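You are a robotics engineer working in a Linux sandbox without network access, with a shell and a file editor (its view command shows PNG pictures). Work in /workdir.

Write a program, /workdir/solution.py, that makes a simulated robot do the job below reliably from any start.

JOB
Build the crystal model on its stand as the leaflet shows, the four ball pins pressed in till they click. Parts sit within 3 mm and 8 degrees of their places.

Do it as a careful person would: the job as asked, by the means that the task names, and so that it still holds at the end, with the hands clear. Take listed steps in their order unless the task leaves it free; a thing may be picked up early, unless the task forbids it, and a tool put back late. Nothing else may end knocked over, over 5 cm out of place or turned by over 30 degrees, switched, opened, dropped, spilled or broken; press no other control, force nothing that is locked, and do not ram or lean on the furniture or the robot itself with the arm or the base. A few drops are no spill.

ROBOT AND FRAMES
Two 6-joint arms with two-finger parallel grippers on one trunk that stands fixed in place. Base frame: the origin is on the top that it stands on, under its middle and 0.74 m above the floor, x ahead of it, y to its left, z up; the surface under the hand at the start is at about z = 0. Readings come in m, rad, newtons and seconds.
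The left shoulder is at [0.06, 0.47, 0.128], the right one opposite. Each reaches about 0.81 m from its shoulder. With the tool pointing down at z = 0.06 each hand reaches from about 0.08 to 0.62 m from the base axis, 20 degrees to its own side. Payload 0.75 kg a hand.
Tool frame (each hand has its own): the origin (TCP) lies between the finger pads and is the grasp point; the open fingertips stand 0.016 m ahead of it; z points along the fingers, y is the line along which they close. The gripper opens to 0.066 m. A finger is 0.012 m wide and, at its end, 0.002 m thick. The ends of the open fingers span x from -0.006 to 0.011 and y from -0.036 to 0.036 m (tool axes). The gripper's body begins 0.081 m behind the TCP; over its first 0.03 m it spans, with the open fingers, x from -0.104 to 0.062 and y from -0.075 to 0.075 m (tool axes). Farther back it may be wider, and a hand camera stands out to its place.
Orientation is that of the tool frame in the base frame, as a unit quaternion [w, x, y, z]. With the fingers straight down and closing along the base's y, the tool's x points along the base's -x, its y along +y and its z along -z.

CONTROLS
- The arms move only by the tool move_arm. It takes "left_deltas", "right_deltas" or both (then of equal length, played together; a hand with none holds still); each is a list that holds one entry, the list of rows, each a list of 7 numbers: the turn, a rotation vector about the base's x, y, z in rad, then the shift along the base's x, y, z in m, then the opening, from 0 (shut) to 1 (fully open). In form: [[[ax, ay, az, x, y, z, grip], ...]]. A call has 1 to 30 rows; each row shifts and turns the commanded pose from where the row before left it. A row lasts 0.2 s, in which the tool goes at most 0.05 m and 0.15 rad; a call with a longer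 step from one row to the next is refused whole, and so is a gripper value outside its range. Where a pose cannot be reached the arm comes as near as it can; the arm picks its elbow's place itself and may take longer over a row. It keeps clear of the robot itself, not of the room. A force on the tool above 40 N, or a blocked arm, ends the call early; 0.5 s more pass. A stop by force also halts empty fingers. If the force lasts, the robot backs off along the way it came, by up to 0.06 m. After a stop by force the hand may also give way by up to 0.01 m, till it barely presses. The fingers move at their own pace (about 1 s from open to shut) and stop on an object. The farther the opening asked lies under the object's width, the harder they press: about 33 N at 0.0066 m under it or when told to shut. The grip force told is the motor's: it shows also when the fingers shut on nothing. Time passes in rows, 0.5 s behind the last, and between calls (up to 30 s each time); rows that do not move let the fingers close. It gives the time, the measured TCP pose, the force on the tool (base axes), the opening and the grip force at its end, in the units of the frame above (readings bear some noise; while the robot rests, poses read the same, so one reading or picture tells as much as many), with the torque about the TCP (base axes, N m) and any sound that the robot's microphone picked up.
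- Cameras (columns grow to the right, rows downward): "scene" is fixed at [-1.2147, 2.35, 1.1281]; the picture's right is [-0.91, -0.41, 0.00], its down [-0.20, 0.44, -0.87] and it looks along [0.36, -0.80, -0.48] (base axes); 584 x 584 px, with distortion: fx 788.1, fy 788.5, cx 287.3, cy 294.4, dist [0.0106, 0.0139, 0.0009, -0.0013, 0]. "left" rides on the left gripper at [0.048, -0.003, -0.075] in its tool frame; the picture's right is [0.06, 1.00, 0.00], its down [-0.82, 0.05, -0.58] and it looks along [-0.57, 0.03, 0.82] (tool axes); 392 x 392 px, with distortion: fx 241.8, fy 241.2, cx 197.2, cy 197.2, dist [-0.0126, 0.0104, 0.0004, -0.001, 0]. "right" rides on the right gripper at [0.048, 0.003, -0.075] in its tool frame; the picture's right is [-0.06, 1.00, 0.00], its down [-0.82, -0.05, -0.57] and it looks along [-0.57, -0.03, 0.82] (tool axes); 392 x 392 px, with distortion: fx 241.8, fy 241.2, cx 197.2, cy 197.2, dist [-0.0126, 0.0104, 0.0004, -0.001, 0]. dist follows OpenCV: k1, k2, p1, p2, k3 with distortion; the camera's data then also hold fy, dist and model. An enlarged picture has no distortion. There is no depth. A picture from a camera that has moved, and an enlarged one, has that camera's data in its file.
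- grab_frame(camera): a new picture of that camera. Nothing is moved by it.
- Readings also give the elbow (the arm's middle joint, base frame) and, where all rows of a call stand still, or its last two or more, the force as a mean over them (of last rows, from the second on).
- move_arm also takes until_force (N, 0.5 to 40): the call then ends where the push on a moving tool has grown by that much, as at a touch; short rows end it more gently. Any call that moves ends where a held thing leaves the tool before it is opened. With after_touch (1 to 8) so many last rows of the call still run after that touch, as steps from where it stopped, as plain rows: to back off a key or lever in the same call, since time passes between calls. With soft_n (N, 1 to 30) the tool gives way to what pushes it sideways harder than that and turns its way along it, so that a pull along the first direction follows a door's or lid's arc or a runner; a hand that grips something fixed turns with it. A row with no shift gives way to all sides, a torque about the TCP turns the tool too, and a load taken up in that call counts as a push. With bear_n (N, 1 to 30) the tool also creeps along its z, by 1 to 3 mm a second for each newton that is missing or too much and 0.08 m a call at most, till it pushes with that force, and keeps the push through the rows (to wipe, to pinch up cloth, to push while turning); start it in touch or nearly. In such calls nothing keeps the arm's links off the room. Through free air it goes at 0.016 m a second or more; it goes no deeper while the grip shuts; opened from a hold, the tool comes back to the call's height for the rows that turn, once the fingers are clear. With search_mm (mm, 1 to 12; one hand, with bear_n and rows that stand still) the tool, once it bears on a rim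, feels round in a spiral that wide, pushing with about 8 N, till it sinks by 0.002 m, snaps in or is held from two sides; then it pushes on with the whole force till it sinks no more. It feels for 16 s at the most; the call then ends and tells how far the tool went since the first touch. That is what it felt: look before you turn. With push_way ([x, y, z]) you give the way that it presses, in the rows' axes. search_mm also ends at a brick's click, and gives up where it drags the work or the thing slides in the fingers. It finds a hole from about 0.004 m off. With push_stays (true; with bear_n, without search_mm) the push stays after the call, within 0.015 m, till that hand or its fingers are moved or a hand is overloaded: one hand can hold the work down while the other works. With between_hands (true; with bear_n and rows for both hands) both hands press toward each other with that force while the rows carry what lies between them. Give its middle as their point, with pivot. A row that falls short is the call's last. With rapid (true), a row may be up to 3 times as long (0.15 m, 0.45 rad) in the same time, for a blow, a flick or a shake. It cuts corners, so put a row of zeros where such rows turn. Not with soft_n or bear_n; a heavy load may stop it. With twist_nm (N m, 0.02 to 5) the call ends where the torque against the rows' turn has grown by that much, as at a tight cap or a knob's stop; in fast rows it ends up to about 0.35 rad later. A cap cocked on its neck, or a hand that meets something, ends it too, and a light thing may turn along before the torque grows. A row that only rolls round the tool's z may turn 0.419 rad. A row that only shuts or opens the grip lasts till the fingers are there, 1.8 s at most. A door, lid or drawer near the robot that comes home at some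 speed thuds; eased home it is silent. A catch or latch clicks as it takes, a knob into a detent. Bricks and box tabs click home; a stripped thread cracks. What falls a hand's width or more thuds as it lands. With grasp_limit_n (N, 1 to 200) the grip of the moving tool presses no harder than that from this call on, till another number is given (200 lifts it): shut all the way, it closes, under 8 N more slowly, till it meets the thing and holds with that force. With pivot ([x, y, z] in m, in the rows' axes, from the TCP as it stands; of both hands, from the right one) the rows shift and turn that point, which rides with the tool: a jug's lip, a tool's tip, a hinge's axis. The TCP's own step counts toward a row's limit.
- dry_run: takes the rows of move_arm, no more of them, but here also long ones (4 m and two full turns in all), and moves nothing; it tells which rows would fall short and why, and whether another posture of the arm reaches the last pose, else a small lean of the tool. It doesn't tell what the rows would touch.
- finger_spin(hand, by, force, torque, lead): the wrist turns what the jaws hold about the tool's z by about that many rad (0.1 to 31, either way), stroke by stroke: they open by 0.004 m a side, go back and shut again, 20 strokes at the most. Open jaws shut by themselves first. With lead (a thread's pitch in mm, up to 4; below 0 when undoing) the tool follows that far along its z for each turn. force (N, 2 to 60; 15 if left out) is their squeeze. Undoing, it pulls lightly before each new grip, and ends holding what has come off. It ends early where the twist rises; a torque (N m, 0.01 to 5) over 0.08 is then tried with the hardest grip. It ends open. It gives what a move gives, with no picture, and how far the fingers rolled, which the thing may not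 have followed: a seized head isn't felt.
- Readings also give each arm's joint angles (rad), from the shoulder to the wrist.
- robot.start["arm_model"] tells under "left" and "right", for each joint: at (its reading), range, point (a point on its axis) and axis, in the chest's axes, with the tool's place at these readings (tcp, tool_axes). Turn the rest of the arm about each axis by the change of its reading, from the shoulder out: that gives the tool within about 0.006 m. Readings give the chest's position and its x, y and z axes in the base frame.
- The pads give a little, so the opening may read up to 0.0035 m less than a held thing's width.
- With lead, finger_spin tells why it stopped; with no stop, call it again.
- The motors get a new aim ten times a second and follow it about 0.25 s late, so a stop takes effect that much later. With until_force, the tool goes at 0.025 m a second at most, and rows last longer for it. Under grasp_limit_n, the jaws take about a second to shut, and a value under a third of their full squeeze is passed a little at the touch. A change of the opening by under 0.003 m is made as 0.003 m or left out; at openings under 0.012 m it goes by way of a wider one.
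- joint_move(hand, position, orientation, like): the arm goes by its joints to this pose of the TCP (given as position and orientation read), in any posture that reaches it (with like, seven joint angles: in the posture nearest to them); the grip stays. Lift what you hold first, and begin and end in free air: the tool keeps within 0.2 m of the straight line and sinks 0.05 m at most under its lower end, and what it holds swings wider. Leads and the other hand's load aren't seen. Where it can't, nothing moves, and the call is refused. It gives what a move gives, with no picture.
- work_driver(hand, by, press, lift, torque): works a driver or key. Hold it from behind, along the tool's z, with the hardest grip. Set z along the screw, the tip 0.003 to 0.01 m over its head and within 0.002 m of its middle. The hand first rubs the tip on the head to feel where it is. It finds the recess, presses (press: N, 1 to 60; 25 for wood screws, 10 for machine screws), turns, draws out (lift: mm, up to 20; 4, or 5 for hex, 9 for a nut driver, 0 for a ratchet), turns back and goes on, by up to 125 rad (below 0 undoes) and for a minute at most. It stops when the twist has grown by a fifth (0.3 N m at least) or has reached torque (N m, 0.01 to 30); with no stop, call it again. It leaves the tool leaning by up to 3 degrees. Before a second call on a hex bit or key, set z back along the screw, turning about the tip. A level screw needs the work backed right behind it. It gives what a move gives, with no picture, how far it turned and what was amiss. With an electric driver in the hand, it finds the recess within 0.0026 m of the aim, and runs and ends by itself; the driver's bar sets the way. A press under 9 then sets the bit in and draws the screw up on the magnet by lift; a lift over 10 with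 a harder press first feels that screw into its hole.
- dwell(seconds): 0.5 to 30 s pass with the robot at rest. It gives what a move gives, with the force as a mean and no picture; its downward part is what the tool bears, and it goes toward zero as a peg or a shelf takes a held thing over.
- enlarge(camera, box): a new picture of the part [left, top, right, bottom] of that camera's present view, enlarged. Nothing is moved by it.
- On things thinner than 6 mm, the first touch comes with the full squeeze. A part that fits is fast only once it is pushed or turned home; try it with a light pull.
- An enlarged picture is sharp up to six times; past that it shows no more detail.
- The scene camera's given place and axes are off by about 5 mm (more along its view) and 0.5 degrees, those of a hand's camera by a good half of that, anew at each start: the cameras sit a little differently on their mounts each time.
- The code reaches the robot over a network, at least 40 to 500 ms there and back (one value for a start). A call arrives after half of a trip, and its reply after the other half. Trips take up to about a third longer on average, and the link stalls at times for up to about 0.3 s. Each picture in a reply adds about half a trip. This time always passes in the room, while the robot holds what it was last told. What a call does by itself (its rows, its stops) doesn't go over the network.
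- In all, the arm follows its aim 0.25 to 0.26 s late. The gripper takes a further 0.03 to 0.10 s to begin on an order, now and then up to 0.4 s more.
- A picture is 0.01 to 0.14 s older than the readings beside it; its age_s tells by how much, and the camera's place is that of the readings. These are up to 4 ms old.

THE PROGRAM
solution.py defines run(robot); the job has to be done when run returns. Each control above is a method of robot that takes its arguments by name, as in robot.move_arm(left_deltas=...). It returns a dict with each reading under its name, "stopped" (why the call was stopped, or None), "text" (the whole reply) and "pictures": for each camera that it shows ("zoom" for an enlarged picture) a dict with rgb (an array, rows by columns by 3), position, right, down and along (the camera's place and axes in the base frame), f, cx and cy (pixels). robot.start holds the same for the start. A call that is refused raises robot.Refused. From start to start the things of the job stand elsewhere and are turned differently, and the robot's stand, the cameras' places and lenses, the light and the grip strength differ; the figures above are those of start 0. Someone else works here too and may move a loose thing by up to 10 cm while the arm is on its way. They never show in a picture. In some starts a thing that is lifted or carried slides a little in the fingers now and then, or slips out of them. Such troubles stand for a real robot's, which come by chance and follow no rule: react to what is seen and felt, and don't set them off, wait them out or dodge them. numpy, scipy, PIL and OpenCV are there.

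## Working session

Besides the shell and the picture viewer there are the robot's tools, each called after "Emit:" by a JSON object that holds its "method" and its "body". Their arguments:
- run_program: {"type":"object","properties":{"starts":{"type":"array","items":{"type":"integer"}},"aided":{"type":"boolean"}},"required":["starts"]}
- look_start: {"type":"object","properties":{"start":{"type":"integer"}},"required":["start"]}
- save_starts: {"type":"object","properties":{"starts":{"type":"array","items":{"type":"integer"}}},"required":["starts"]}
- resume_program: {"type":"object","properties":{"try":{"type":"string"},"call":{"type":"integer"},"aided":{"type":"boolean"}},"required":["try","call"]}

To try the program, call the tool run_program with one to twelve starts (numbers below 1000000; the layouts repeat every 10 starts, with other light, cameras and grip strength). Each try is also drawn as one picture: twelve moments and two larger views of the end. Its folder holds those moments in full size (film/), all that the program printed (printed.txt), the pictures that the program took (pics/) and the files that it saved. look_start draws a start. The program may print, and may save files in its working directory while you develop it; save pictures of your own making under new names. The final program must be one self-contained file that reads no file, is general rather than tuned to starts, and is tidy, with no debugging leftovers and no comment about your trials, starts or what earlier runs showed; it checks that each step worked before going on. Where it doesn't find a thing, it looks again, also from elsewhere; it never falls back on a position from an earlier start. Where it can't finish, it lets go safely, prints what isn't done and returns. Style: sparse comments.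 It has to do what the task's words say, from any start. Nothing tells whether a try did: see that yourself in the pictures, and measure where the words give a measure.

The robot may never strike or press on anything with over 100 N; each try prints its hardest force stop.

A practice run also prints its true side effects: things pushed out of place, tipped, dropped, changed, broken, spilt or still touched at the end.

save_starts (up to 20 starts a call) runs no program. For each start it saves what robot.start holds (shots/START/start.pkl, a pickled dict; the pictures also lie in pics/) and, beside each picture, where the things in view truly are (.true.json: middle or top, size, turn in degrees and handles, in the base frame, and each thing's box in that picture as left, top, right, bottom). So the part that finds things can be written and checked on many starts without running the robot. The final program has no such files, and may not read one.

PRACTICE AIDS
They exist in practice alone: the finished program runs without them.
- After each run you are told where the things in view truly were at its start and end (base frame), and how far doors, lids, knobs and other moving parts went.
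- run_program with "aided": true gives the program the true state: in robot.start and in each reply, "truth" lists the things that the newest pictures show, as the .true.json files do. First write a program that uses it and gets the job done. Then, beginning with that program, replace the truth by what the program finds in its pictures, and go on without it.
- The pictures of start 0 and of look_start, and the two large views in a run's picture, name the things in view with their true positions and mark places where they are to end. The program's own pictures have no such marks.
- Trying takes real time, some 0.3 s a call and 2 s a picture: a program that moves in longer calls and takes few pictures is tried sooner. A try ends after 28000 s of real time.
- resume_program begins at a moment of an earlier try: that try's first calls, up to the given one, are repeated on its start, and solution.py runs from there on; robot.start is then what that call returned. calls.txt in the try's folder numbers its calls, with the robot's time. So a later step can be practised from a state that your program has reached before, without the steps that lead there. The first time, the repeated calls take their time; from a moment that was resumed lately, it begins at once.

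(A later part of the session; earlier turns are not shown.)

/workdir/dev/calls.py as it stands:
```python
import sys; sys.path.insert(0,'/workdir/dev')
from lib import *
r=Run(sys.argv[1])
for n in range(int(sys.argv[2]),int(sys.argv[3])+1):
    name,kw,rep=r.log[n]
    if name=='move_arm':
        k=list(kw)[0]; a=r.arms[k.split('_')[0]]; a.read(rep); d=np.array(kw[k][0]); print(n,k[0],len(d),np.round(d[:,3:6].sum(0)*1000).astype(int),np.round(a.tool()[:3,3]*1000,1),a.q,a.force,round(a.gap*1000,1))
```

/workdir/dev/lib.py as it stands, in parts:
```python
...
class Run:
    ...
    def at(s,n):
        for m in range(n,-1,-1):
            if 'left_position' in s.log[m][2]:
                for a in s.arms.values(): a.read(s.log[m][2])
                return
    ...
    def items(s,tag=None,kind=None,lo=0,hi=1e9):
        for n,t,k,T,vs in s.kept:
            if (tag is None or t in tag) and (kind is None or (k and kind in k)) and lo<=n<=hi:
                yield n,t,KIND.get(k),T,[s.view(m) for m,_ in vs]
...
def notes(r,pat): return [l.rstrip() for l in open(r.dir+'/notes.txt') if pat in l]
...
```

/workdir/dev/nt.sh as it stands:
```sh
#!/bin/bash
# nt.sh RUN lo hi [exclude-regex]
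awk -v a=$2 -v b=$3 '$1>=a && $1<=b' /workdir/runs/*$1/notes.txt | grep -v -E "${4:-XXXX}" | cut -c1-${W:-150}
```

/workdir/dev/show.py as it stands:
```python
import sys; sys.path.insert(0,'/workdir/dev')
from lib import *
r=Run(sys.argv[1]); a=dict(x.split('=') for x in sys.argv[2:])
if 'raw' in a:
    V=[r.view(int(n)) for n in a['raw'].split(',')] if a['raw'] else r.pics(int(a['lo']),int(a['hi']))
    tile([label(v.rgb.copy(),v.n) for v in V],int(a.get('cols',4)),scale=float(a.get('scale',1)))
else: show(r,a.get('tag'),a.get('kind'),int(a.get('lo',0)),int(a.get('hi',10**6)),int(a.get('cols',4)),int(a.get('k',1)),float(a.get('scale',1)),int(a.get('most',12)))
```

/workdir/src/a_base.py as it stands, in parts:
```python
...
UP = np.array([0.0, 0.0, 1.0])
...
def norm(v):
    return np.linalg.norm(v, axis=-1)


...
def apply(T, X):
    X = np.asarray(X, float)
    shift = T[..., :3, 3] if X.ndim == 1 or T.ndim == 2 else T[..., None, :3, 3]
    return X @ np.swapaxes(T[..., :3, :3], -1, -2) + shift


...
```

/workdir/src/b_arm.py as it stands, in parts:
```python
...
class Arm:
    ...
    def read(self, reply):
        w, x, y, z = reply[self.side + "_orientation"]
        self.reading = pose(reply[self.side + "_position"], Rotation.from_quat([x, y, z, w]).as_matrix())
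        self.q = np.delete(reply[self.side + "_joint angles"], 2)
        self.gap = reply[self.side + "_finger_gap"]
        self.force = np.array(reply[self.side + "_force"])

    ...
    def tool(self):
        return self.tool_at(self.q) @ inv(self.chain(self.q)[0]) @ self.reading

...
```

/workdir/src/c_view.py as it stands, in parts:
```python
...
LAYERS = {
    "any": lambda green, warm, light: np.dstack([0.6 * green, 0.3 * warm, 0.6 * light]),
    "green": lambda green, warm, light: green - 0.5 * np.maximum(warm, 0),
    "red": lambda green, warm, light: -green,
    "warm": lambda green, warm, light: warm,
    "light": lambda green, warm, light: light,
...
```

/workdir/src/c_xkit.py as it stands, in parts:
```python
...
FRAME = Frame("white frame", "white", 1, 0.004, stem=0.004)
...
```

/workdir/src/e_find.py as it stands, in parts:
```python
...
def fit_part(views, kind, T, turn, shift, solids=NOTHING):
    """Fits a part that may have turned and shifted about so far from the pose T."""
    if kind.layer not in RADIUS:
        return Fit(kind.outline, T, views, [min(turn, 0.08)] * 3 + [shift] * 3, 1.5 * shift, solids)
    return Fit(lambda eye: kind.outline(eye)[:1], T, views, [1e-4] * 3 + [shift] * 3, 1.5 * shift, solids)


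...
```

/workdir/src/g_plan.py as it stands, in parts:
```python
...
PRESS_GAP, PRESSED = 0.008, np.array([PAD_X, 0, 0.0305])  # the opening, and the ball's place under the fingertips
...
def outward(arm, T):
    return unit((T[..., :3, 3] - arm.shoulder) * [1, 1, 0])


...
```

View /workdir/v/a.png

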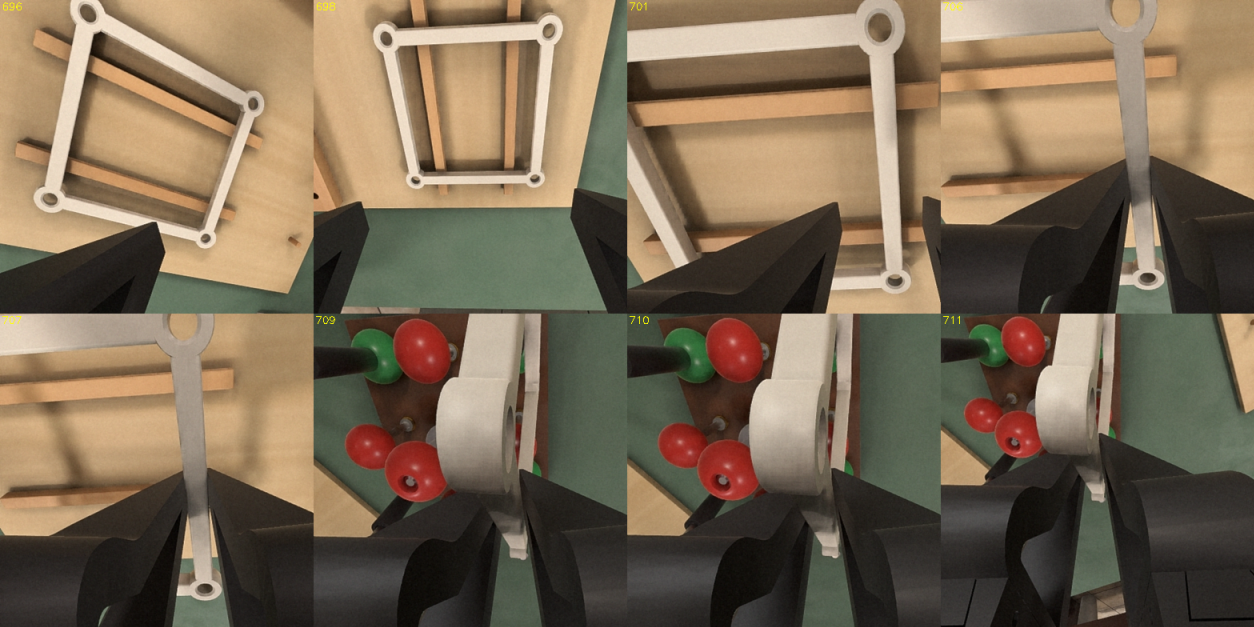

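```bash
cd /workdir && for s in 71 72 73 74 76 77; do echo "-- $s"; awk '/==== white frame/{p=1} /==== green bead 4/{if(p)exit} p' runs/017_start$s/notes.txt | grep -v "hold False\|====\|inspect\|last look" | cut -c1-135; done
```

```text
-- 71
618 plan right 0.805 0.728 lean 0.201 [ 0. 0. -1.] [ 3. -50. 9.] 0.026 [ 0.29 -0.04 0.12] 0
624 gripped 7 [ 0.32 2.79 -2.97 -0.07 0.48 -0.07] [-0.8 -0.4 2.5]
626 held fit 0.404 57 [0.35 0.4 0.4 0.28 0.21 0.17 0.16 0.19]
627 held fit 0.421 57 [0.35 0.42 0.24 0.25 0.12 0.12 0.2 0.23]
629 stand 0.867 188 {'brass': 11, 'wood': 38, 'red': 58, 'green': 29, 'light': 27} [ 0.42 -0.5 0.54 -0.18 -0.06 0.07]
630 held fit 0.793 58 [0.79 0.79 0.81 0.83 0.56 0.56 0.56 0.26]
630 hold True [-0.76 -0.93 2.62 -0.26 -0.26 -0.23]
633 held fit 0.714 56 [0.71 0.71 0.71 0.68 0.51 0.45 0.59 0.4 ]
633 hold True [-4.57 0.7 -3.73 -0.19 0.32 -0.25]
634 hover stand 0.835 115 {'brass': 11, 'wood': 24, 'red': 49, 'green': 4, 'light': 8} [ 1.8 -0.76 -2.63 -0.65 0.05 0.09]
636 held fit 0.732 56 [0.71 0.73 0.7 0.71 0.44 0.49 0.54 0.38]
636 hold True [ 0.84 3.31 -0.38 -0.21 0.04 0.24]
638 held fit 0.804 56 [0.74 0.75 0.8 0.72 0.55 0.71 0.52 0.27]
638 hold True [ 4.48 -13.68 -1.16 0.21 0.27 0.15]
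638 entered [[ 0.26 0.4 -12.69] [ 0.28 0.33 -14.55] [ 0.36 0.33 -14.52] [ 0.34 0.41 -12.66]] [ 0.7 -0.4 3.2]
639 down 0 [ 2.71 4.89 -0.14 0.72 -0.29 0.48] [4.8 6.6 9.3]
642 seated 0.844 128 [-1.92 -3.2 1.7 0.5 -0.65 0.64]
-- 72
671 plan right 0.797 0.717 lean 0.127 [-0. 0. -1.] [ 3. 50. 9.] 0.026 [0.28 0.03 0.12] 0
677 gripped 6.9 [ 5.23 1.75 -1.46 -0.2 0.34 -0.64] [2.1 2.1 5.6]
679 held fit 0.757 37 [0.76 0.73 0.76 0.5 0.37 0.26 0.39 0.05]
679 hold True [ 5.03 -9. -0.33 -0.76 0.14 -0.44]
681 held fit 0.769 39 [0.77 0.65 0.5 0.59 0.54 0.5 0.25 0.14]
681 hold True [-0.24 3.19 1.07 0.24 -0.01 0.02]
682 hover stand 0.819 127 {'brass': 13, 'wood': 23, 'red': 52, 'green': 4, 'light': 12} [-0.25 0.54 1.57 -0.1 0.08 0.03]
687 held fit 0.775 40 [0.75 0.67 0.78 0.62 0.51 0.54 0.43 0.23]
687 hold True [-0.71 -5.05 -1.06 0.03 -0.18 0.17]
689 held fit 0.838 37 [0.84 0.71 0.58 0.56 0.53 0.49 0.5 0.27]
689 hold True [ 1.68 1.29 -1.4 -0.14 0.21 -0.12]
689 entered [[ 1. -0.54 -7.77] [ 1. -0.6 -8.08] [ 1.05 -0.59 -7.94] [ 1.05 -0.54 -7.63]] [2.2 5.2 3.2]
690 down 0 [ 1.3 -0.95 2.17 0.53 1.18 0.45] [3.2 5.8 4.6]
693 seated 0.866 112 [-2.39 0.22 -1.78 0.53 1. 0.43]
-- 73
659 plan right 0.797 0.717 lean 0.153 [ 0. 0. -1.] [ 3. -50. 9.] 0.026 [0.31 0.02 0.12] 0
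670 gripped 6.7 [-4.71 3.07 1.46 -1.75 -0.6 -0.42] [-0.3 -0.6 -0.1]
672 held fit 0.424 33 [0.32 0.42 0.44 0.41 0.41 0.39 0.29 0.25]
673 held fit 0.471 34 [0.47 0.47 0.37 0.39 0.18 0.22 0.27 0.28]
675 stand 0.785 186 {'brass': 14, 'wood': 36, 'red': 62, 'green': 16, 'light': 18} [-1.83 -1.69 2.11 -0.51 -0.08 0.92]
676 held fit 0.756 41 [0.39 0.68 0.76 0.62 0.56 0.42 0.69 0.42]
676 hold True [-26.8 -60.07 2.8 -1.46 0.22 -0.05]
678 held fit 0.737 38 [0.74 0.74 0.65 0.74 0.66 0.59 0.31 0.64]
678 hold True [-0.75 -0.3 1.22 0.1 -0.02 -0.09]
679 hover stand 0.804 112 {'brass': 7, 'wood': 25, 'red': 43, 'green': 9, 'light': 6} [-0.68 -0.31 -2.04 0.14 0.39 -0.1 ]
685 held fit 0.7 40 [0.68 0.7 0.65 0.69 0.64 0.61 0.32 0.62]
685 hold True [-0.68 -5.75 0.19 -0.23 -0.3 -0.03]
687 held fit 0.833 36 [0.83 0.84 0.74 0.69 0.64 0.61 0.3 0.68]
687 hold True [ 1.56 -1.33 2.47 0.21 0.15 0.1 ]
687 entered [[ -0.11 -0.1 -11.54] [ -0.11 0.06 -11.75] [ -0.26 0.06 -12.04] [ -0.26 -0.1 -11.83]] [2.5 2.8 5. ]
688 down 0 [ 1.28 -1.96 -1.01 0.11 -0.11 3.66] [1.4 0.8 5.1]
691 seated 0.846 117 [-1.71 2.16 5.57 -0.13 -0.41 0.56]
-- 74
658 plan right 1.37 0.862 lean 9.03 [ 0.16 -0. -0.99] [ 3. 50. 9.] 0.026 [0.36 0.05 0.12] 0
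666 gripped 6.9 [ 1.22 -5.23 -3.38 0.76 0.3 0.43] [-9. -6.9 0.4]
668 held fit 0.771 35 [0.69 0.69 0.77 0.57 0.35 0.56 0.23 0.24]
668 hold True [ 7.14 -42.76 -5.11 1.7 -0.18 1.37]
671 held fit 0.838 37 [0.75 0.84 0.65 0.57 0.56 0.52 0.2 0.43]
671 hold True [ 3.52 37.73 9.58 -2.5 -0.04 -0.42]
672 hover stand 0.794 102 {'brass': 2, 'wood': 20, 'red': 44, 'green': 10, 'light': 5} [-0.15 -0.16 1.47 -0.42 -0.55 -0.3 ]
677 held fit 0.784 37 [0.78 0.78 0.62 0.82 0.25 0.51 0.18 0.33]
677 hold True [-0.19 4.31 3.16 -0.03 0.17 0.08]
679 held fit 0.833 36 [0.83 0.81 0.54 0.62 0.31 0.53 0.13 0.33]
679 hold True [ 1.42 1.42 -1.15 -0.04 0.18 -0.13]
679 entered [[ 0.81 0.17 -1.86] [ 0.84 -0.34 0.52] [ 1.37 -0.33 1.43] [ 1.34 0.17 -0.95]] [12.8 22.1 9.6]
680 HALT the white frame did not go on
681 held fit 0.784 37 [0.78 0.78 0.6 0.59 0.55 0.51 0.13 0.28]
681 hold True [ 0.31 1.61 -1.98 0.01 -0.22 -0.14]
683 held fit 0.757 37 [0.76 0.76 0.59 0.63 0.39 0.57 0.2 0.29]
683 hold True [ 1.51 -1.28 2.01 0.02 0.17 -0.23]
684 hover stand 0.821 106 {'brass': 5, 'wood': 22, 'red': 45, 'green': 10, 'light': 5} [-0.53 -0.25 -0.51 0.11 0.4 -0.18]
689 held fit 0.778 36 [0.78 0.78 0.53 0.53 0.62 0.51 0.2 0.36]
689 hold True [-1.85 1.97 0.55 -0.15 -0.06 0.1 ]
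691 held fit 0.919 37 [0.89 0.92 0.89 0.64 0.18 0.51 0.24 0.36]
691 hold True [ 5.05 -8.1 2.09 0.35 -0.16 0.48]
691 entered [[ 0.68 0.41 -9.35] [ 0.68 0.26 -9.78] [ 0.84 0.26 -10.75] [ 0.84 0.41 -10.32]] [11.6 18.1 5.7]
692 down 0 [-1.69 -1.69 4.39 -0.83 -0.31 3.21] [13.1 22.1 4.5]
695 seated 0.926 121 [ 0.16 1.83 4.02 -0.26 -0.33 0.34]
-- 76
668 plan right 0.799 0.722 lean 0.241 [ 0. 0. -1.] [ 3. -50. 9.] 0.026 [ 0.25 -0.09 0.12] 0
674 gripped 6.8 [ 0.74 0.34 -0.27 -0.32 0.04 -0.82] [3.1 0.9 5.5]
676 held fit 0.556 36 [0.56 0.53 0.43 0.36 0.31 0.34 0.2 0.15]
676 hold True [-6.76 -6.33 -2.56 -0.18 -0.06 -0.65]
678 held fit 0.778 36 [0.78 0.8 0.53 0.63 0.64 0.53 0.2 0.35]
678 hold True [-0.6 6.12 0.23 -0.11 0.08 -0.03]
679 hover stand 0.817 109 {'brass': 7, 'wood': 22, 'red': 44, 'green': 7, 'light': 9} [-0.35 -0.48 0.84 0.05 0.24 -0.11]
683 held fit 0.844 32 [0.84 0.84 0.79 0.68 0.65 0.61 0.24 0.39]
683 hold True [-1.24 3.82 -0.16 0.12 -0.29 -0.05]
685 held fit 0.914 35 [0.74 0.71 0.91 0.63 0.62 0.54 0.31 0.34]
685 hold True [ 7.23 -23.77 -2.04 -0.1 0.16 0.38]
685 entered [[ 0.34 0.54 -11.23] [ 0.37 0.2 -13.52] [ 0.7 0.2 -12.91] [ 0.67 0.54 -10.62]] [2.2 1.7 6.3]
686 down 0 [ 3.72 -0.18 2.52 -0.37 0.13 1.11] [1.8 0.3 4.8]
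689 seated 0.868 106 [-0.06 1.42 -1.62 -0.72 0.08 0.77]
-- 77
590 plan right 0.976 0.768 lean 9 [-0.15 0. -0.99] [ 3. 50. 9.] 0.026 [0.24 0.07 0.12] 0
596 gripped 6.7 [-1.93 3.25 3.55 -0.84 -0.14 -0.77] [1.8 0.5 5.7]
598 held fit 0.683 41 [0.47 0.66 0.68 0.47 0.36 0.35 0.41 0.14]
598 hold True [ -9.47 -16.59 1.48 -0.86 0.48 -0.79]
600 held fit 0.75 40 [0.74 0.75 0.64 0.62 0.37 0.51 0.53 0.2 ]
600 hold True [ 4.4 9.71 2.25 0.03 -0.15 -0.46]
601 hover stand 0.705 129 {'brass': 12, 'wood': 16, 'red': 48, 'green': 4, 'light': 11} [-0.37 -0.06 -8.32 -0.99 -0.32 0.15]
605 held fit 0.718 39 [0.71 0.72 0.66 0.59 0.46 0.47 0.55 0.19]
605 hold True [-4.99 -3.51 0.24 -0.4 0.01 0.17]
607 held fit 0.778 36 [0.78 0.78 0.71 0.78 0.42 0.22 0.41 0.23]
607 hold True [ 0.07 0.87 -1.43 0.6 -0.38 -0.23]
607 entered [[ 0.2 -0.45 -10.06] [ 0.2 -0.31 -10.29] [ 0.06 -0.3 -10.85] [ 0.06 -0.45 -10.62]] [1.5 4.3 4.8]
608 down 0 [ 0.6 -2.98 -0.75 0.1 -0.71 0.91] [2.4 5. 4.9]
611 seated 0.779 104 [-1.77 -0.2 0.03 0.58 -0.15 -0.01]
```

```bash
cd /workdir && cat > dev/t_push.py <<'E'
exec(open('/workdir/dev/lib.py').read())
import re
for d in sorted(glob.glob(f'/workdir/runs/{sys.argv[1]}*')):
    try: r=Run(d.split('/')[-1])
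    except Exception: continue
    L=open(d+'/notes.txt').read().split('\n'); seq=[]; top=''
    for l in L+['0 x']:
        w=l.split()
        if len(w)<2: continue
        if w[1]=='pin': top=l.split('[')[1][:-1]
        if w[1]=='push': seq.append((int(w[0]),int(w[2])))
        elif w[1]!='CALL' and seq:
            n0=seq[0][0]-1; side='left' if 'left_deltas' in r.log[n0][1] else 'right'; a=r.arms[side]
            r.at(n0); T0=a.tool(); out=[]
            for n,f in seq[-2:]:
                r.at(n); dd=(apply(a.tool(),PRESSED)-apply(T0,PRESSED)); o=outward(a,T0)
                out.append(f"{f}N F{a.force[2]:.0f} [{dd@o*1000:.1f} {dd@np.cross(UP,o)*1000:.1f} {dd[2]*1000:.1f}]")
            print(d[-2:],n0,side[0],f"reach {norm((T0[:3,3]-a.shoulder)[:2]):.2f} y.o {abs(T0[:3,1]@o):.1f} z.o {T0[:3,2]@o:.2f}",'top',top,'|',*out,'snap' if any('snap' in r.log[m][2]['text'] for m in range(n0,seq[-1][0]+2)) else 'NONE'); seq=[]
E
python3 dev/t_push.py 017
```

```text
70 279 r reach 0.55 y.o 1.0 z.o 0.18 top -0.53 0.41 5.9  | 12N F21 [-2.3 -0.1 -1.2] 16N F17 [-4.2 -0.4 -4.9] snap
70 338 l reach 0.45 y.o 0.8 z.o 0.01 top -1.18 -0.73 6.19 | 8N F17 [0.6 -0.1 -0.9] 12N F19 [-1.6 0.3 -4.0] snap
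70 385 l reach 0.49 y.o 0.2 z.o 0.02 top -2.05 -1.32 5.39 | 4N F17 [-0.5 0.3 -0.2] 8N F15 [-2.4 0.4 -3.7] snap
70 445 l reach 0.42 y.o 0.7 z.o 0.01 top -2.78 -3.34 6.47 | 4N F11 [-1.1 1.1 -1.0] snap
71 295 r reach 0.45 y.o 1.0 z.o 0.01 top  0.78 -1.01 5.05 | 4N F10 [-1.5 -0.1 -2.3] snap
71 344 r reach 0.46 y.o 0.9 z.o 0.02 top  0.92 -0.01 5.34 | 8N F17 [-0.7 0.4 -0.5] 12N F19 [-2.8 1.1 -4.5] snap
71 385 r reach 0.53 y.o 1.0 z.o 0.01 top 0.4 0.06 5.22 | 4N F13 [-0.5 1.4 -1.2] 8N F12 [-1.4 1.1 -4.2] snap
71 475 r reach 0.52 y.o 1.0 z.o 0.02 top 0. 1.43 6.11 | 12N F17 [-0.0 0.1 -1.0] 16N F19 [-1.4 -0.2 -5.1] snap
72 288 r reach 0.51 y.o 0.7 z.o 0.01 top 0.81 1.03 9.29 | 20N F24 [-1.9 2.3 -1.8] 24N F27 [-3.1 2.1 -5.3] snap
72 333 r reach 0.52 y.o 0.9 z.o 0.01 top 1.33 0.63 4.26 | 20N F13 [-1.2 1.0 -0.3] 24N F17 [-1.4 1.0 -4.2] snap
72 421 l reach 0.45 y.o 1.0 z.o 0.01 top  0.4 -0.92 6.11 | 16N F22 [0.6 -0.8 -1.5] 20N F25 [-1.2 -0.8 -4.9] snap
72 510 l reach 0.51 y.o 1.0 z.o 0.02 top  1.61 -0.01 6.28 | 12N F17 [-1.0 -0.5 -0.7] 16N F19 [-1.7 -0.8 -4.4] snap
73 308 r reach 0.54 y.o 1.0 z.o 0.01 top -2.27 2.25 10.02 | 24N F20 [-1.5 -0.6 -1.9] 28N F19 [-2.0 -1.1 -6.1] snap
73 392 l reach 0.50 y.o 0.9 z.o 0.02 top -1.08 -1.47 6.08 | 12N F17 [-1.6 -0.4 -0.6] 16N F19 [-3.1 -0.2 -4.4] snap
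73 477 l reach 0.47 y.o 1.0 z.o 0.01 top  2.69 -1.88 5.07 | 8N F14 [-1.1 -0.5 -1.1] 12N F11 [-2.7 -0.3 -3.5] snap
73 515 r reach 0.50 y.o 1.0 z.o 0.01 top -0.74 1.47 5.46 | 12N F19 [0.8 0.5 -1.8] 16N F18 [0.1 0.2 -5.7] snap
74 305 l reach 0.52 y.o 1.0 z.o 0.01 top  1.3 -0.77 3.84 | 4N F8 [-1.7 0.1 -2.9] snap
74 348 r reach 0.57 y.o 0.9 z.o 0.17 top 0.49 1.39 5.28 | 20N F8 [-4.9 0.5 -3.9] 24N F13 [-5.5 0.4 -5.6] snap
74 413 l reach 0.52 y.o 0.9 z.o 0.02 top  0.33 -2.45 5.3  | 16N F15 [-1.5 0.5 -1.1] 20N F16 [-3.4 0.6 -4.4] snap
74 507 l reach 0.47 y.o 1.0 z.o 0.01 top  1.36 -2.19 5.57 | 20N F27 [-0.1 -0.3 -0.2] 24N F28 [-1.2 -0.4 -3.5] snap
75 279 r reach 0.57 y.o 0.8 z.o 0.18 top  0.03 -2.66 7.07 | 32N F29 [-6.7 0.1 -5.0] 36N F25 [-7.0 0.0 -5.1] NONE
75 295 r reach 0.57 y.o 0.8 z.o 0.17 top  0.23 -0.22 3.47 | 12N F3 [-2.8 0.3 -0.7] 16N F14 [-2.1 0.4 -3.0] snap
75 405 l reach 0.48 y.o 0.9 z.o 0.02 top -1.1 -1.54 6.3  | 8N F17 [-0.4 0.7 -1.0] 12N F16 [-1.8 0.3 -5.0] snap
75 491 l reach 0.46 y.o 1.0 z.o 0.01 top  1.77 -0.46 5.47 | 4N F16 [0.0 -0.2 0.0] 8N F12 [-2.2 -0.5 -3.2] snap
75 561 l reach 0.52 y.o 1.0 z.o 0.01 top -0.07 -0.13 5.99 | 4N F10 [-1.2 -0.2 -4.2] snap
76 334 r reach 0.41 y.o 1.0 z.o 0.02 top 0.72 5.26 4.97 | 24N F32 [-1.5 -1.3 -1.5] 28N F32 [-4.4 -2.3 -4.6] snap
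76 413 r reach 0.38 y.o 0.9 z.o 0.01 top 2.79 2.5 5.5  | 16N F22 [-0.5 -0.2 -1.7] 20N F22 [-2.4 0.5 -5.0] snap
76 480 r reach 0.45 y.o 0.8 z.o 0.01 top 0.91 0.6 3.82 | 4N F13 [-0.8 -0.1 -2.2] snap
76 523 r reach 0.47 y.o 0.9 z.o 0.01 top 2.13 0.52 6.7  | 12N F19 [0.2 -0.2 -1.2] 16N F21 [-1.7 0.2 -5.3] snap
77 268 r reach 0.53 y.o 0.9 z.o 0.01 top -0.53 0.88 5.65 | 12N F16 [-2.1 0.1 -3.4] 16N F13 [-2.9 0.0 -4.9] snap
77 330 l reach 0.45 y.o 1.0 z.o 0.01 top -1.87 -1.05 5.83 | 8N F18 [-0.7 -0.7 -0.6] 12N F21 [-0.8 -0.7 -0.7] snap
77 372 r reach 0.54 y.o 0.7 z.o 0.01 top 0.61 2.04 4.97 | 28N F20 [-2.7 1.0 -1.7] 32N F20 [-3.4 0.8 -5.5] snap
77 450 l reach 0.39 y.o 0.9 z.o 0.01 top -2.25 -0.76 5.08 | 4N F12 [-0.9 -0.0 -1.2] snap
79 278 r reach 0.54 y.o 0.7 z.o 0.01 top  1.86 -2.05 5.  | 4N F12 [-0.4 0.1 -1.1] 8N F8 [-1.3 0.2 -3.4] snap
79 339 l reach 0.48 y.o 0.6 z.o 0.01 top 2.21 0.5 5.92 | 12N F14 [-2.4 0.5 -0.6] 16N F18 [-2.3 0.2 -4.2] snap
```

```bash
cd /workdir && W=150 dev/nt.sh 017_start74 760 775; echo; W=150 dev/nt.sh 017_start74 208 226;  echo; W=150 dev/nt.sh 017_start77 385 416; python3 dev/calls.py 017_start74 764 772 | cut -c1-200
```

```text
760 held axis 0.897 0.479
760 hold True [ 4.46 6.21 0.75 0.5 -0.39 -0.36]
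761 hover stand 0.659 126 {'brass': 2, 'wood': 36, 'green': 18, 'red': 18, 'light': 9} [-0.27 -0.31 -5.53 -0.8 0.52 -0.03]
764 held axis 0.949 0.478
764 hold True [-10.1 -1.51 -1.69 -0.12 0.33 0.03]
766 held axis 0.684 0.46
766 hold True [ 20.54 126.64 2.35 -0.16 -0.14 -1.58]
766 entered [[-1.16 0.68 -8.53]] [ 12.7 -20. 4.7]
767 down 0 [-4.39 -0.02 -2.01 -2. 0.53 9.31] [-13.7 22.8 -3.7]
769 HALT the left arm fell short
769 ==== green bead 2
771 seated 0.875 64 [-0. 0. -0. 0.59 -1.14 -1.48]
771 ==== green bead 1
775 inspect green bead [489.21 425.47 26.59] [ 0. -0. 1.] 0.516
775 bore [-0. -0. 1.] 0.619 0.954
775 plan left 0.357 0.17 lean 18.9 [ 0.32 0. -0.95] [3. 0. 7.] 0.052 [0.43 0.03 0.14] 0

208 held axis 0.973 0.516
208 hold True [ 0.94 -38.77 0.2 -0.11 0.19 -0.5 ]
208 entered [[ -0.22 -0.43 -10.84]] [ 10.9 -20.6 5.6]
209 down 0.033 [-2.49 -0.35 7.73 -0.22 -0.24 35.57] [ 2. -1.5 4.4]
212 seated 0.906 64 [ 0. -0. -0. -0.69 0.18 -0.11]
212 ==== green bead 1
216 inspect green bead [490.24 286.09 27.67] [ 0. -0. 1.] 0.391
218 inspect green bead [489.42 286.14 26.09] [ 0. -0. 1.] 0.375
218 HALT a part has gone from its place
218 ==== green bead 1
224 stock {}
224 ==== green bead 1

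387 inspect ball pin [ 309.99 -460.3 16.48] [0.99 0.04 0.14] 0.982
387 shaft [0.99 0.04 0.14] 0.473
387 plan right 3.93 1.26 lean 37.2 [-0.71 -0. -0.71] [3. 0. 7.] 0.048 [0.22 0.12 0.09] 0
390 last look 1 [ 0. 0. -0. 0.05 0.17 -0.25]
393 gripped 27.3 [-1.28 -4.88 -1.13 -0.49 0.59 -0.15] [4.1 0.2 4.6]
394 ==== ball pin 1
395 held axis 0.964 0.611
395 hold True [-41.49 6.79 41.7 -0.56 0.53 -1.58]
397 stand 0.82 139 {'brass': 12, 'wood': 26, 'red': 44, 'green': 26, 'light': 6} [ 2.17 -6.15 0.42 -0.08 0.55 0.21]
398 held axis 0.929 0.51
398 hold True [-40.59 -0.38 41.39 -0.33 -0. -0.85]
399 held axis 0.963 0.53
399 hold True [ 0.2 2.03 -0.54 0.01 0.01 -0.04]
401 held axis 0.963 0.676
401 hold True [ 0.23 -0.73 -0.11 -0.13 -0.03 -0.05]
403 put down [ 0.16 -0.12 0.06] [ 2.82 -2.22 -4.58 0.26 0.38 -0. ] [0.6 2.5 6.1]
405 ==== ball pin 1
409 red ball [ 0.16 -0.13 0.02] 0.29
409 inspect ball pin [ 160.16 -119.74 55.93] [0.31 0.65 0.69] 0.00806
409 HALT a part has gone from its place
409 ==== ball pin 1
415 stock {'green bead': 1}
415 ==== ball pin 1
765 l 9 [ -1  -1 -17] [345.  -13.8 161.9] [1.01 0.69 0.76 0.   1.62 2.56] [ 12.7 -20.    4.7] 30.9
767 l 10 [  1  -3 -26] [342.5 -14.8 153.4] [ 1.03  0.86  0.47 -0.04  1.86  2.58] [-13.7  22.8  -3.7] 29.8
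768 l 2 [0 0 0] [344.2 -15.8 150.4] [ 1.03  0.87  0.46 -0.05  1.86  2.58] [ 1.1 -2.5  3.3] 42.7
769 l 9 [-7 12 56] [339.4  -5.2 185.4] [ 1.03  0.9   0.28 -0.04  2.01  2.59] [-0.7  1.  -4.3] 42.7
770 l 13 [ 26  18 118] [366.5   9.9 313.5] [ 0.98  0.43  0.77 -0.06  1.51  1.97] [ 11.9 -18.3  10.7] 65.7
772 l 18 [163 385 -79] [545.5 401.3 232.8] [ 0.19  0.39  1.03 -0.17  1.67  1.68] [ 7.6 -3.   0. ] 65.7
```

```bash
cd /workdir && python3 dev/show.py 017_start74 lo=216 hi=232 tag=inspect most=6 cols=3 scale=1 >/dev/null;  W=150 dev/nt.sh 017_start74 224 240; grep -h "inspect green\|inspect red\|inspect ball" runs/017_start7*/notes.txt | awk '{print $NF}' | sort -n | head -20 | tr '\n' ' '
```

```text
224 stock {}
224 ==== green bead 1
228 inspect green bead [489.43 285.9 25.83] [ 0. -0. 1.] 0.609
228 bore [-0. 0.01 1. ] 0.633 0.96
228 plan left 0.89 0.171 lean 18.9 [ 0.32 0. -0.95] [3. 0. 7.] 0.052 [0.43 0.03 0.04] 0.044
231 last look 0.891 [ 0. -0. 0. -0.35 0.38 -1.2 ]
234 gripped 32 [-1.25 -3.74 -4.11 0.81 -1.44 1.06] [-5.8 1.3 2. ]
235 ==== green bead 1
236 held axis 0.974 0.445
236 hold True [17.08 -6.03 5.69 -1.83 -0.01 0.3 ]
238 held axis 0.718 0.457
238 hold True [-9.73 -1.27 -3.33 -0.19 0.14 0.3 ]
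239 hover stand 0.894 113 {'brass': 24, 'wood': 43, 'green': 22, 'light': 12} [-0.24 0.3 -2.17 -0.95 0.32 -0.17]
0.00806 0.148 0.375 0.391 0.484 0.492 0.508 0.508 0.516 0.516 0.516 0.516 0.516 0.523 0.523 0.531 0.539 0.539 0.539 0.547 
```

View /workdir/v/a.png

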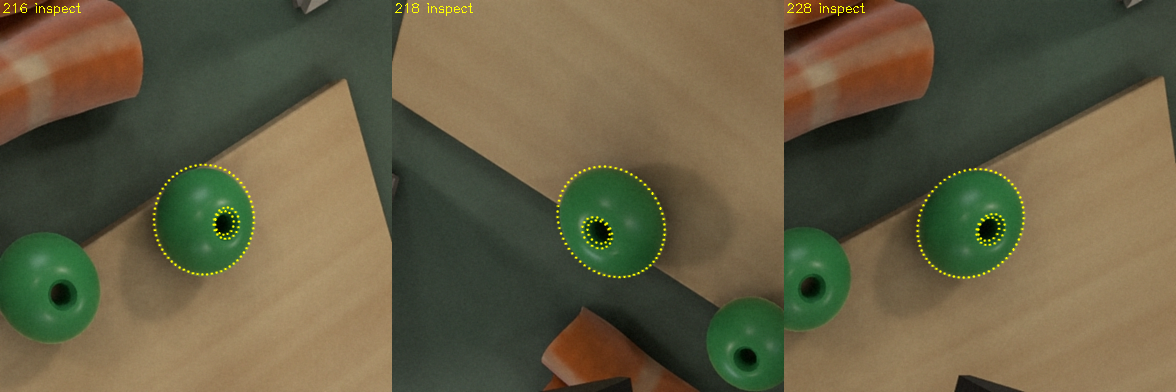

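```bash
cd /workdir && cat > dev/t_hold.py <<'E'
import glob,sys,re,collections,numpy as np
C=collections.defaultdict(list)
for f in sorted(glob.glob(f'/workdir/runs/{sys.argv[1]}*/notes.txt')):
    kind=None; prev=[]
    for l in open(f):
        w=l.split()
        if len(w)<2: continue
        if w[1]=='====': kind=w[3]
        if w[1]=='hover' and len(prev)>1:
            C[kind].append(prev[-1][2]=='True')
            if prev[-1][2]!='True': print(f[-12:-10],kind,' '.join(prev[-2])[:60])
        if w[1]=='hold' and w[2]=='True':
            v=np.array(l.split('[')[1].split(']')[0].split(),float)
            if prev[-2][1]!='====' or prev[-3][1]!='gripped':
                if np.linalg.norm(v[3:])>2.5 or np.linalg.norm(v[:2])>120: print('   slide',f[-12:-10],w[0],kind,v.round(0))
        if 'CALL' in l and 'snap' not in l: print('   ',f[-12:-10],kind,l.strip()[:150])
        prev.append(w)
print({k:(sum(v),len(v)) for k,v in C.items()})
E
python3 dev/t_hold.py 017; cat > dev/t.py <<'E'
exec(open('/workdir/dev/lib.py').read())
for s in (71,72,73,74,75,76,77):
    r=Run(f'017_start{s}'); out=[]
    for n,t,k,T,vs in list(r.items(['hold','last','inspect'],'frame'))[:6]:
        o=[]
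        for g in (0.25,0.1):
            LAYERS['white']=lambda green, warm, light: g * light - np.hypot(green, 0.4 * np.maximum(warm, 0)).clip(0, 0.3)
            for v in vs: v.layers={}
            f=fit_part(vs,FRAME,fit_part(vs,FRAME,T,0.06,0.003).T,0.015,0.001); o.append(f'{f.support:.2f}')
        out.append(t[0]+' '+'/'.join(o))
    print(s,*out)
E
python3 dev/t.py
```

```text
   slide 70 417 pin [-7. 29. -0. -1. -0.  3.]
    71 pin 403 CALL ["right hand out of reach, approached as far as the arm can: row 1 (row 1: the arm would meet the robot's body; short by 0.004 m and 0.0 rad)
   slide 71 739 bead [ -2. -25.  -0.   1.  -0.  -3.]
   slide 72 108 bead [  32. -119.   10.    1.   -1.   -3.]
   slide 72 113 bead [-91.  68. -33.  -2.   0.   5.]
   slide 72 362 pin [  1. -18.   8.  -3.   0.   0.]
   slide 73 615 tube [10. 10. -6. -1. -0.  3.]
73 bead 766 held axis 0.833 0.263
   slide 74 101 bead [ 25. -96.  -0.  -0.  -0.  -3.]
   slide 74 671 frame [ 4. 38. 10. -2. -0. -0.]
   slide 74 766 bead [ 21. 127.   2.  -0.  -0.  -2.]
    75 pin 289 CALL ['stopped in row 2 (right hand): the force on the tool passed its limit at 40 N (the readings are from after the stop); the commanded pose is
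    75 pin 345 CALL ['stopped in row 5 (left hand): the held thing left the tool; the commanded pose is now the measured one']
75 frame 710 held fit 0.115 26 [0.11 0.12 0.17 0.11 0.09 0.16 0.07 0.
   slide 77 174 bead [-3. 60. -1. -0.  1. -3.]
   slide 77 248 pin [ 118.  105. -162.   -0.    0.   -0.]
   slide 77 774 bead [ -8. -74.  -1.  -0.   0.  -3.]
{'bead': (75, 76), 'spindle': (9, 9), 'pin': (36, 36), 'tube': (29, 29), 'frame': (7, 8)}
71 i 0.76/0.76 l 0.75/0.76 h 0.40/0.47 h 0.42/0.51 h 0.79/0.78 h 0.71/0.71
72 i 0.75/0.76 l 0.80/0.81 h 0.76/0.78 h 0.65/0.68 h 0.67/0.62 h 0.69/0.57
73 i 0.76/0.76 l 0.76/0.78 h 0.42/0.38 h 0.47/0.45 h 0.73/0.71 h 0.71/0.76
74 i 0.80/0.80 l 0.77/0.74 h 0.77/0.57 h 0.81/0.81 h 0.78/0.76 h 0.81/0.83
75 i 0.78/0.78 l 0.82/0.82 h 0.53/0.65 h 0.77/0.74 h 0.11/0.04 h 0.12/0.07
76 i 0.78/0.78 l 0.76/0.75 h 0.53/0.51 h 0.80/0.80 h 0.84/0.81 h 0.86/0.86
77 i 0.77/0.77 l 0.79/0.79 h 0.63/0.76 h 0.68/0.63 h 0.72/0.65 h 0.78/0.73
```

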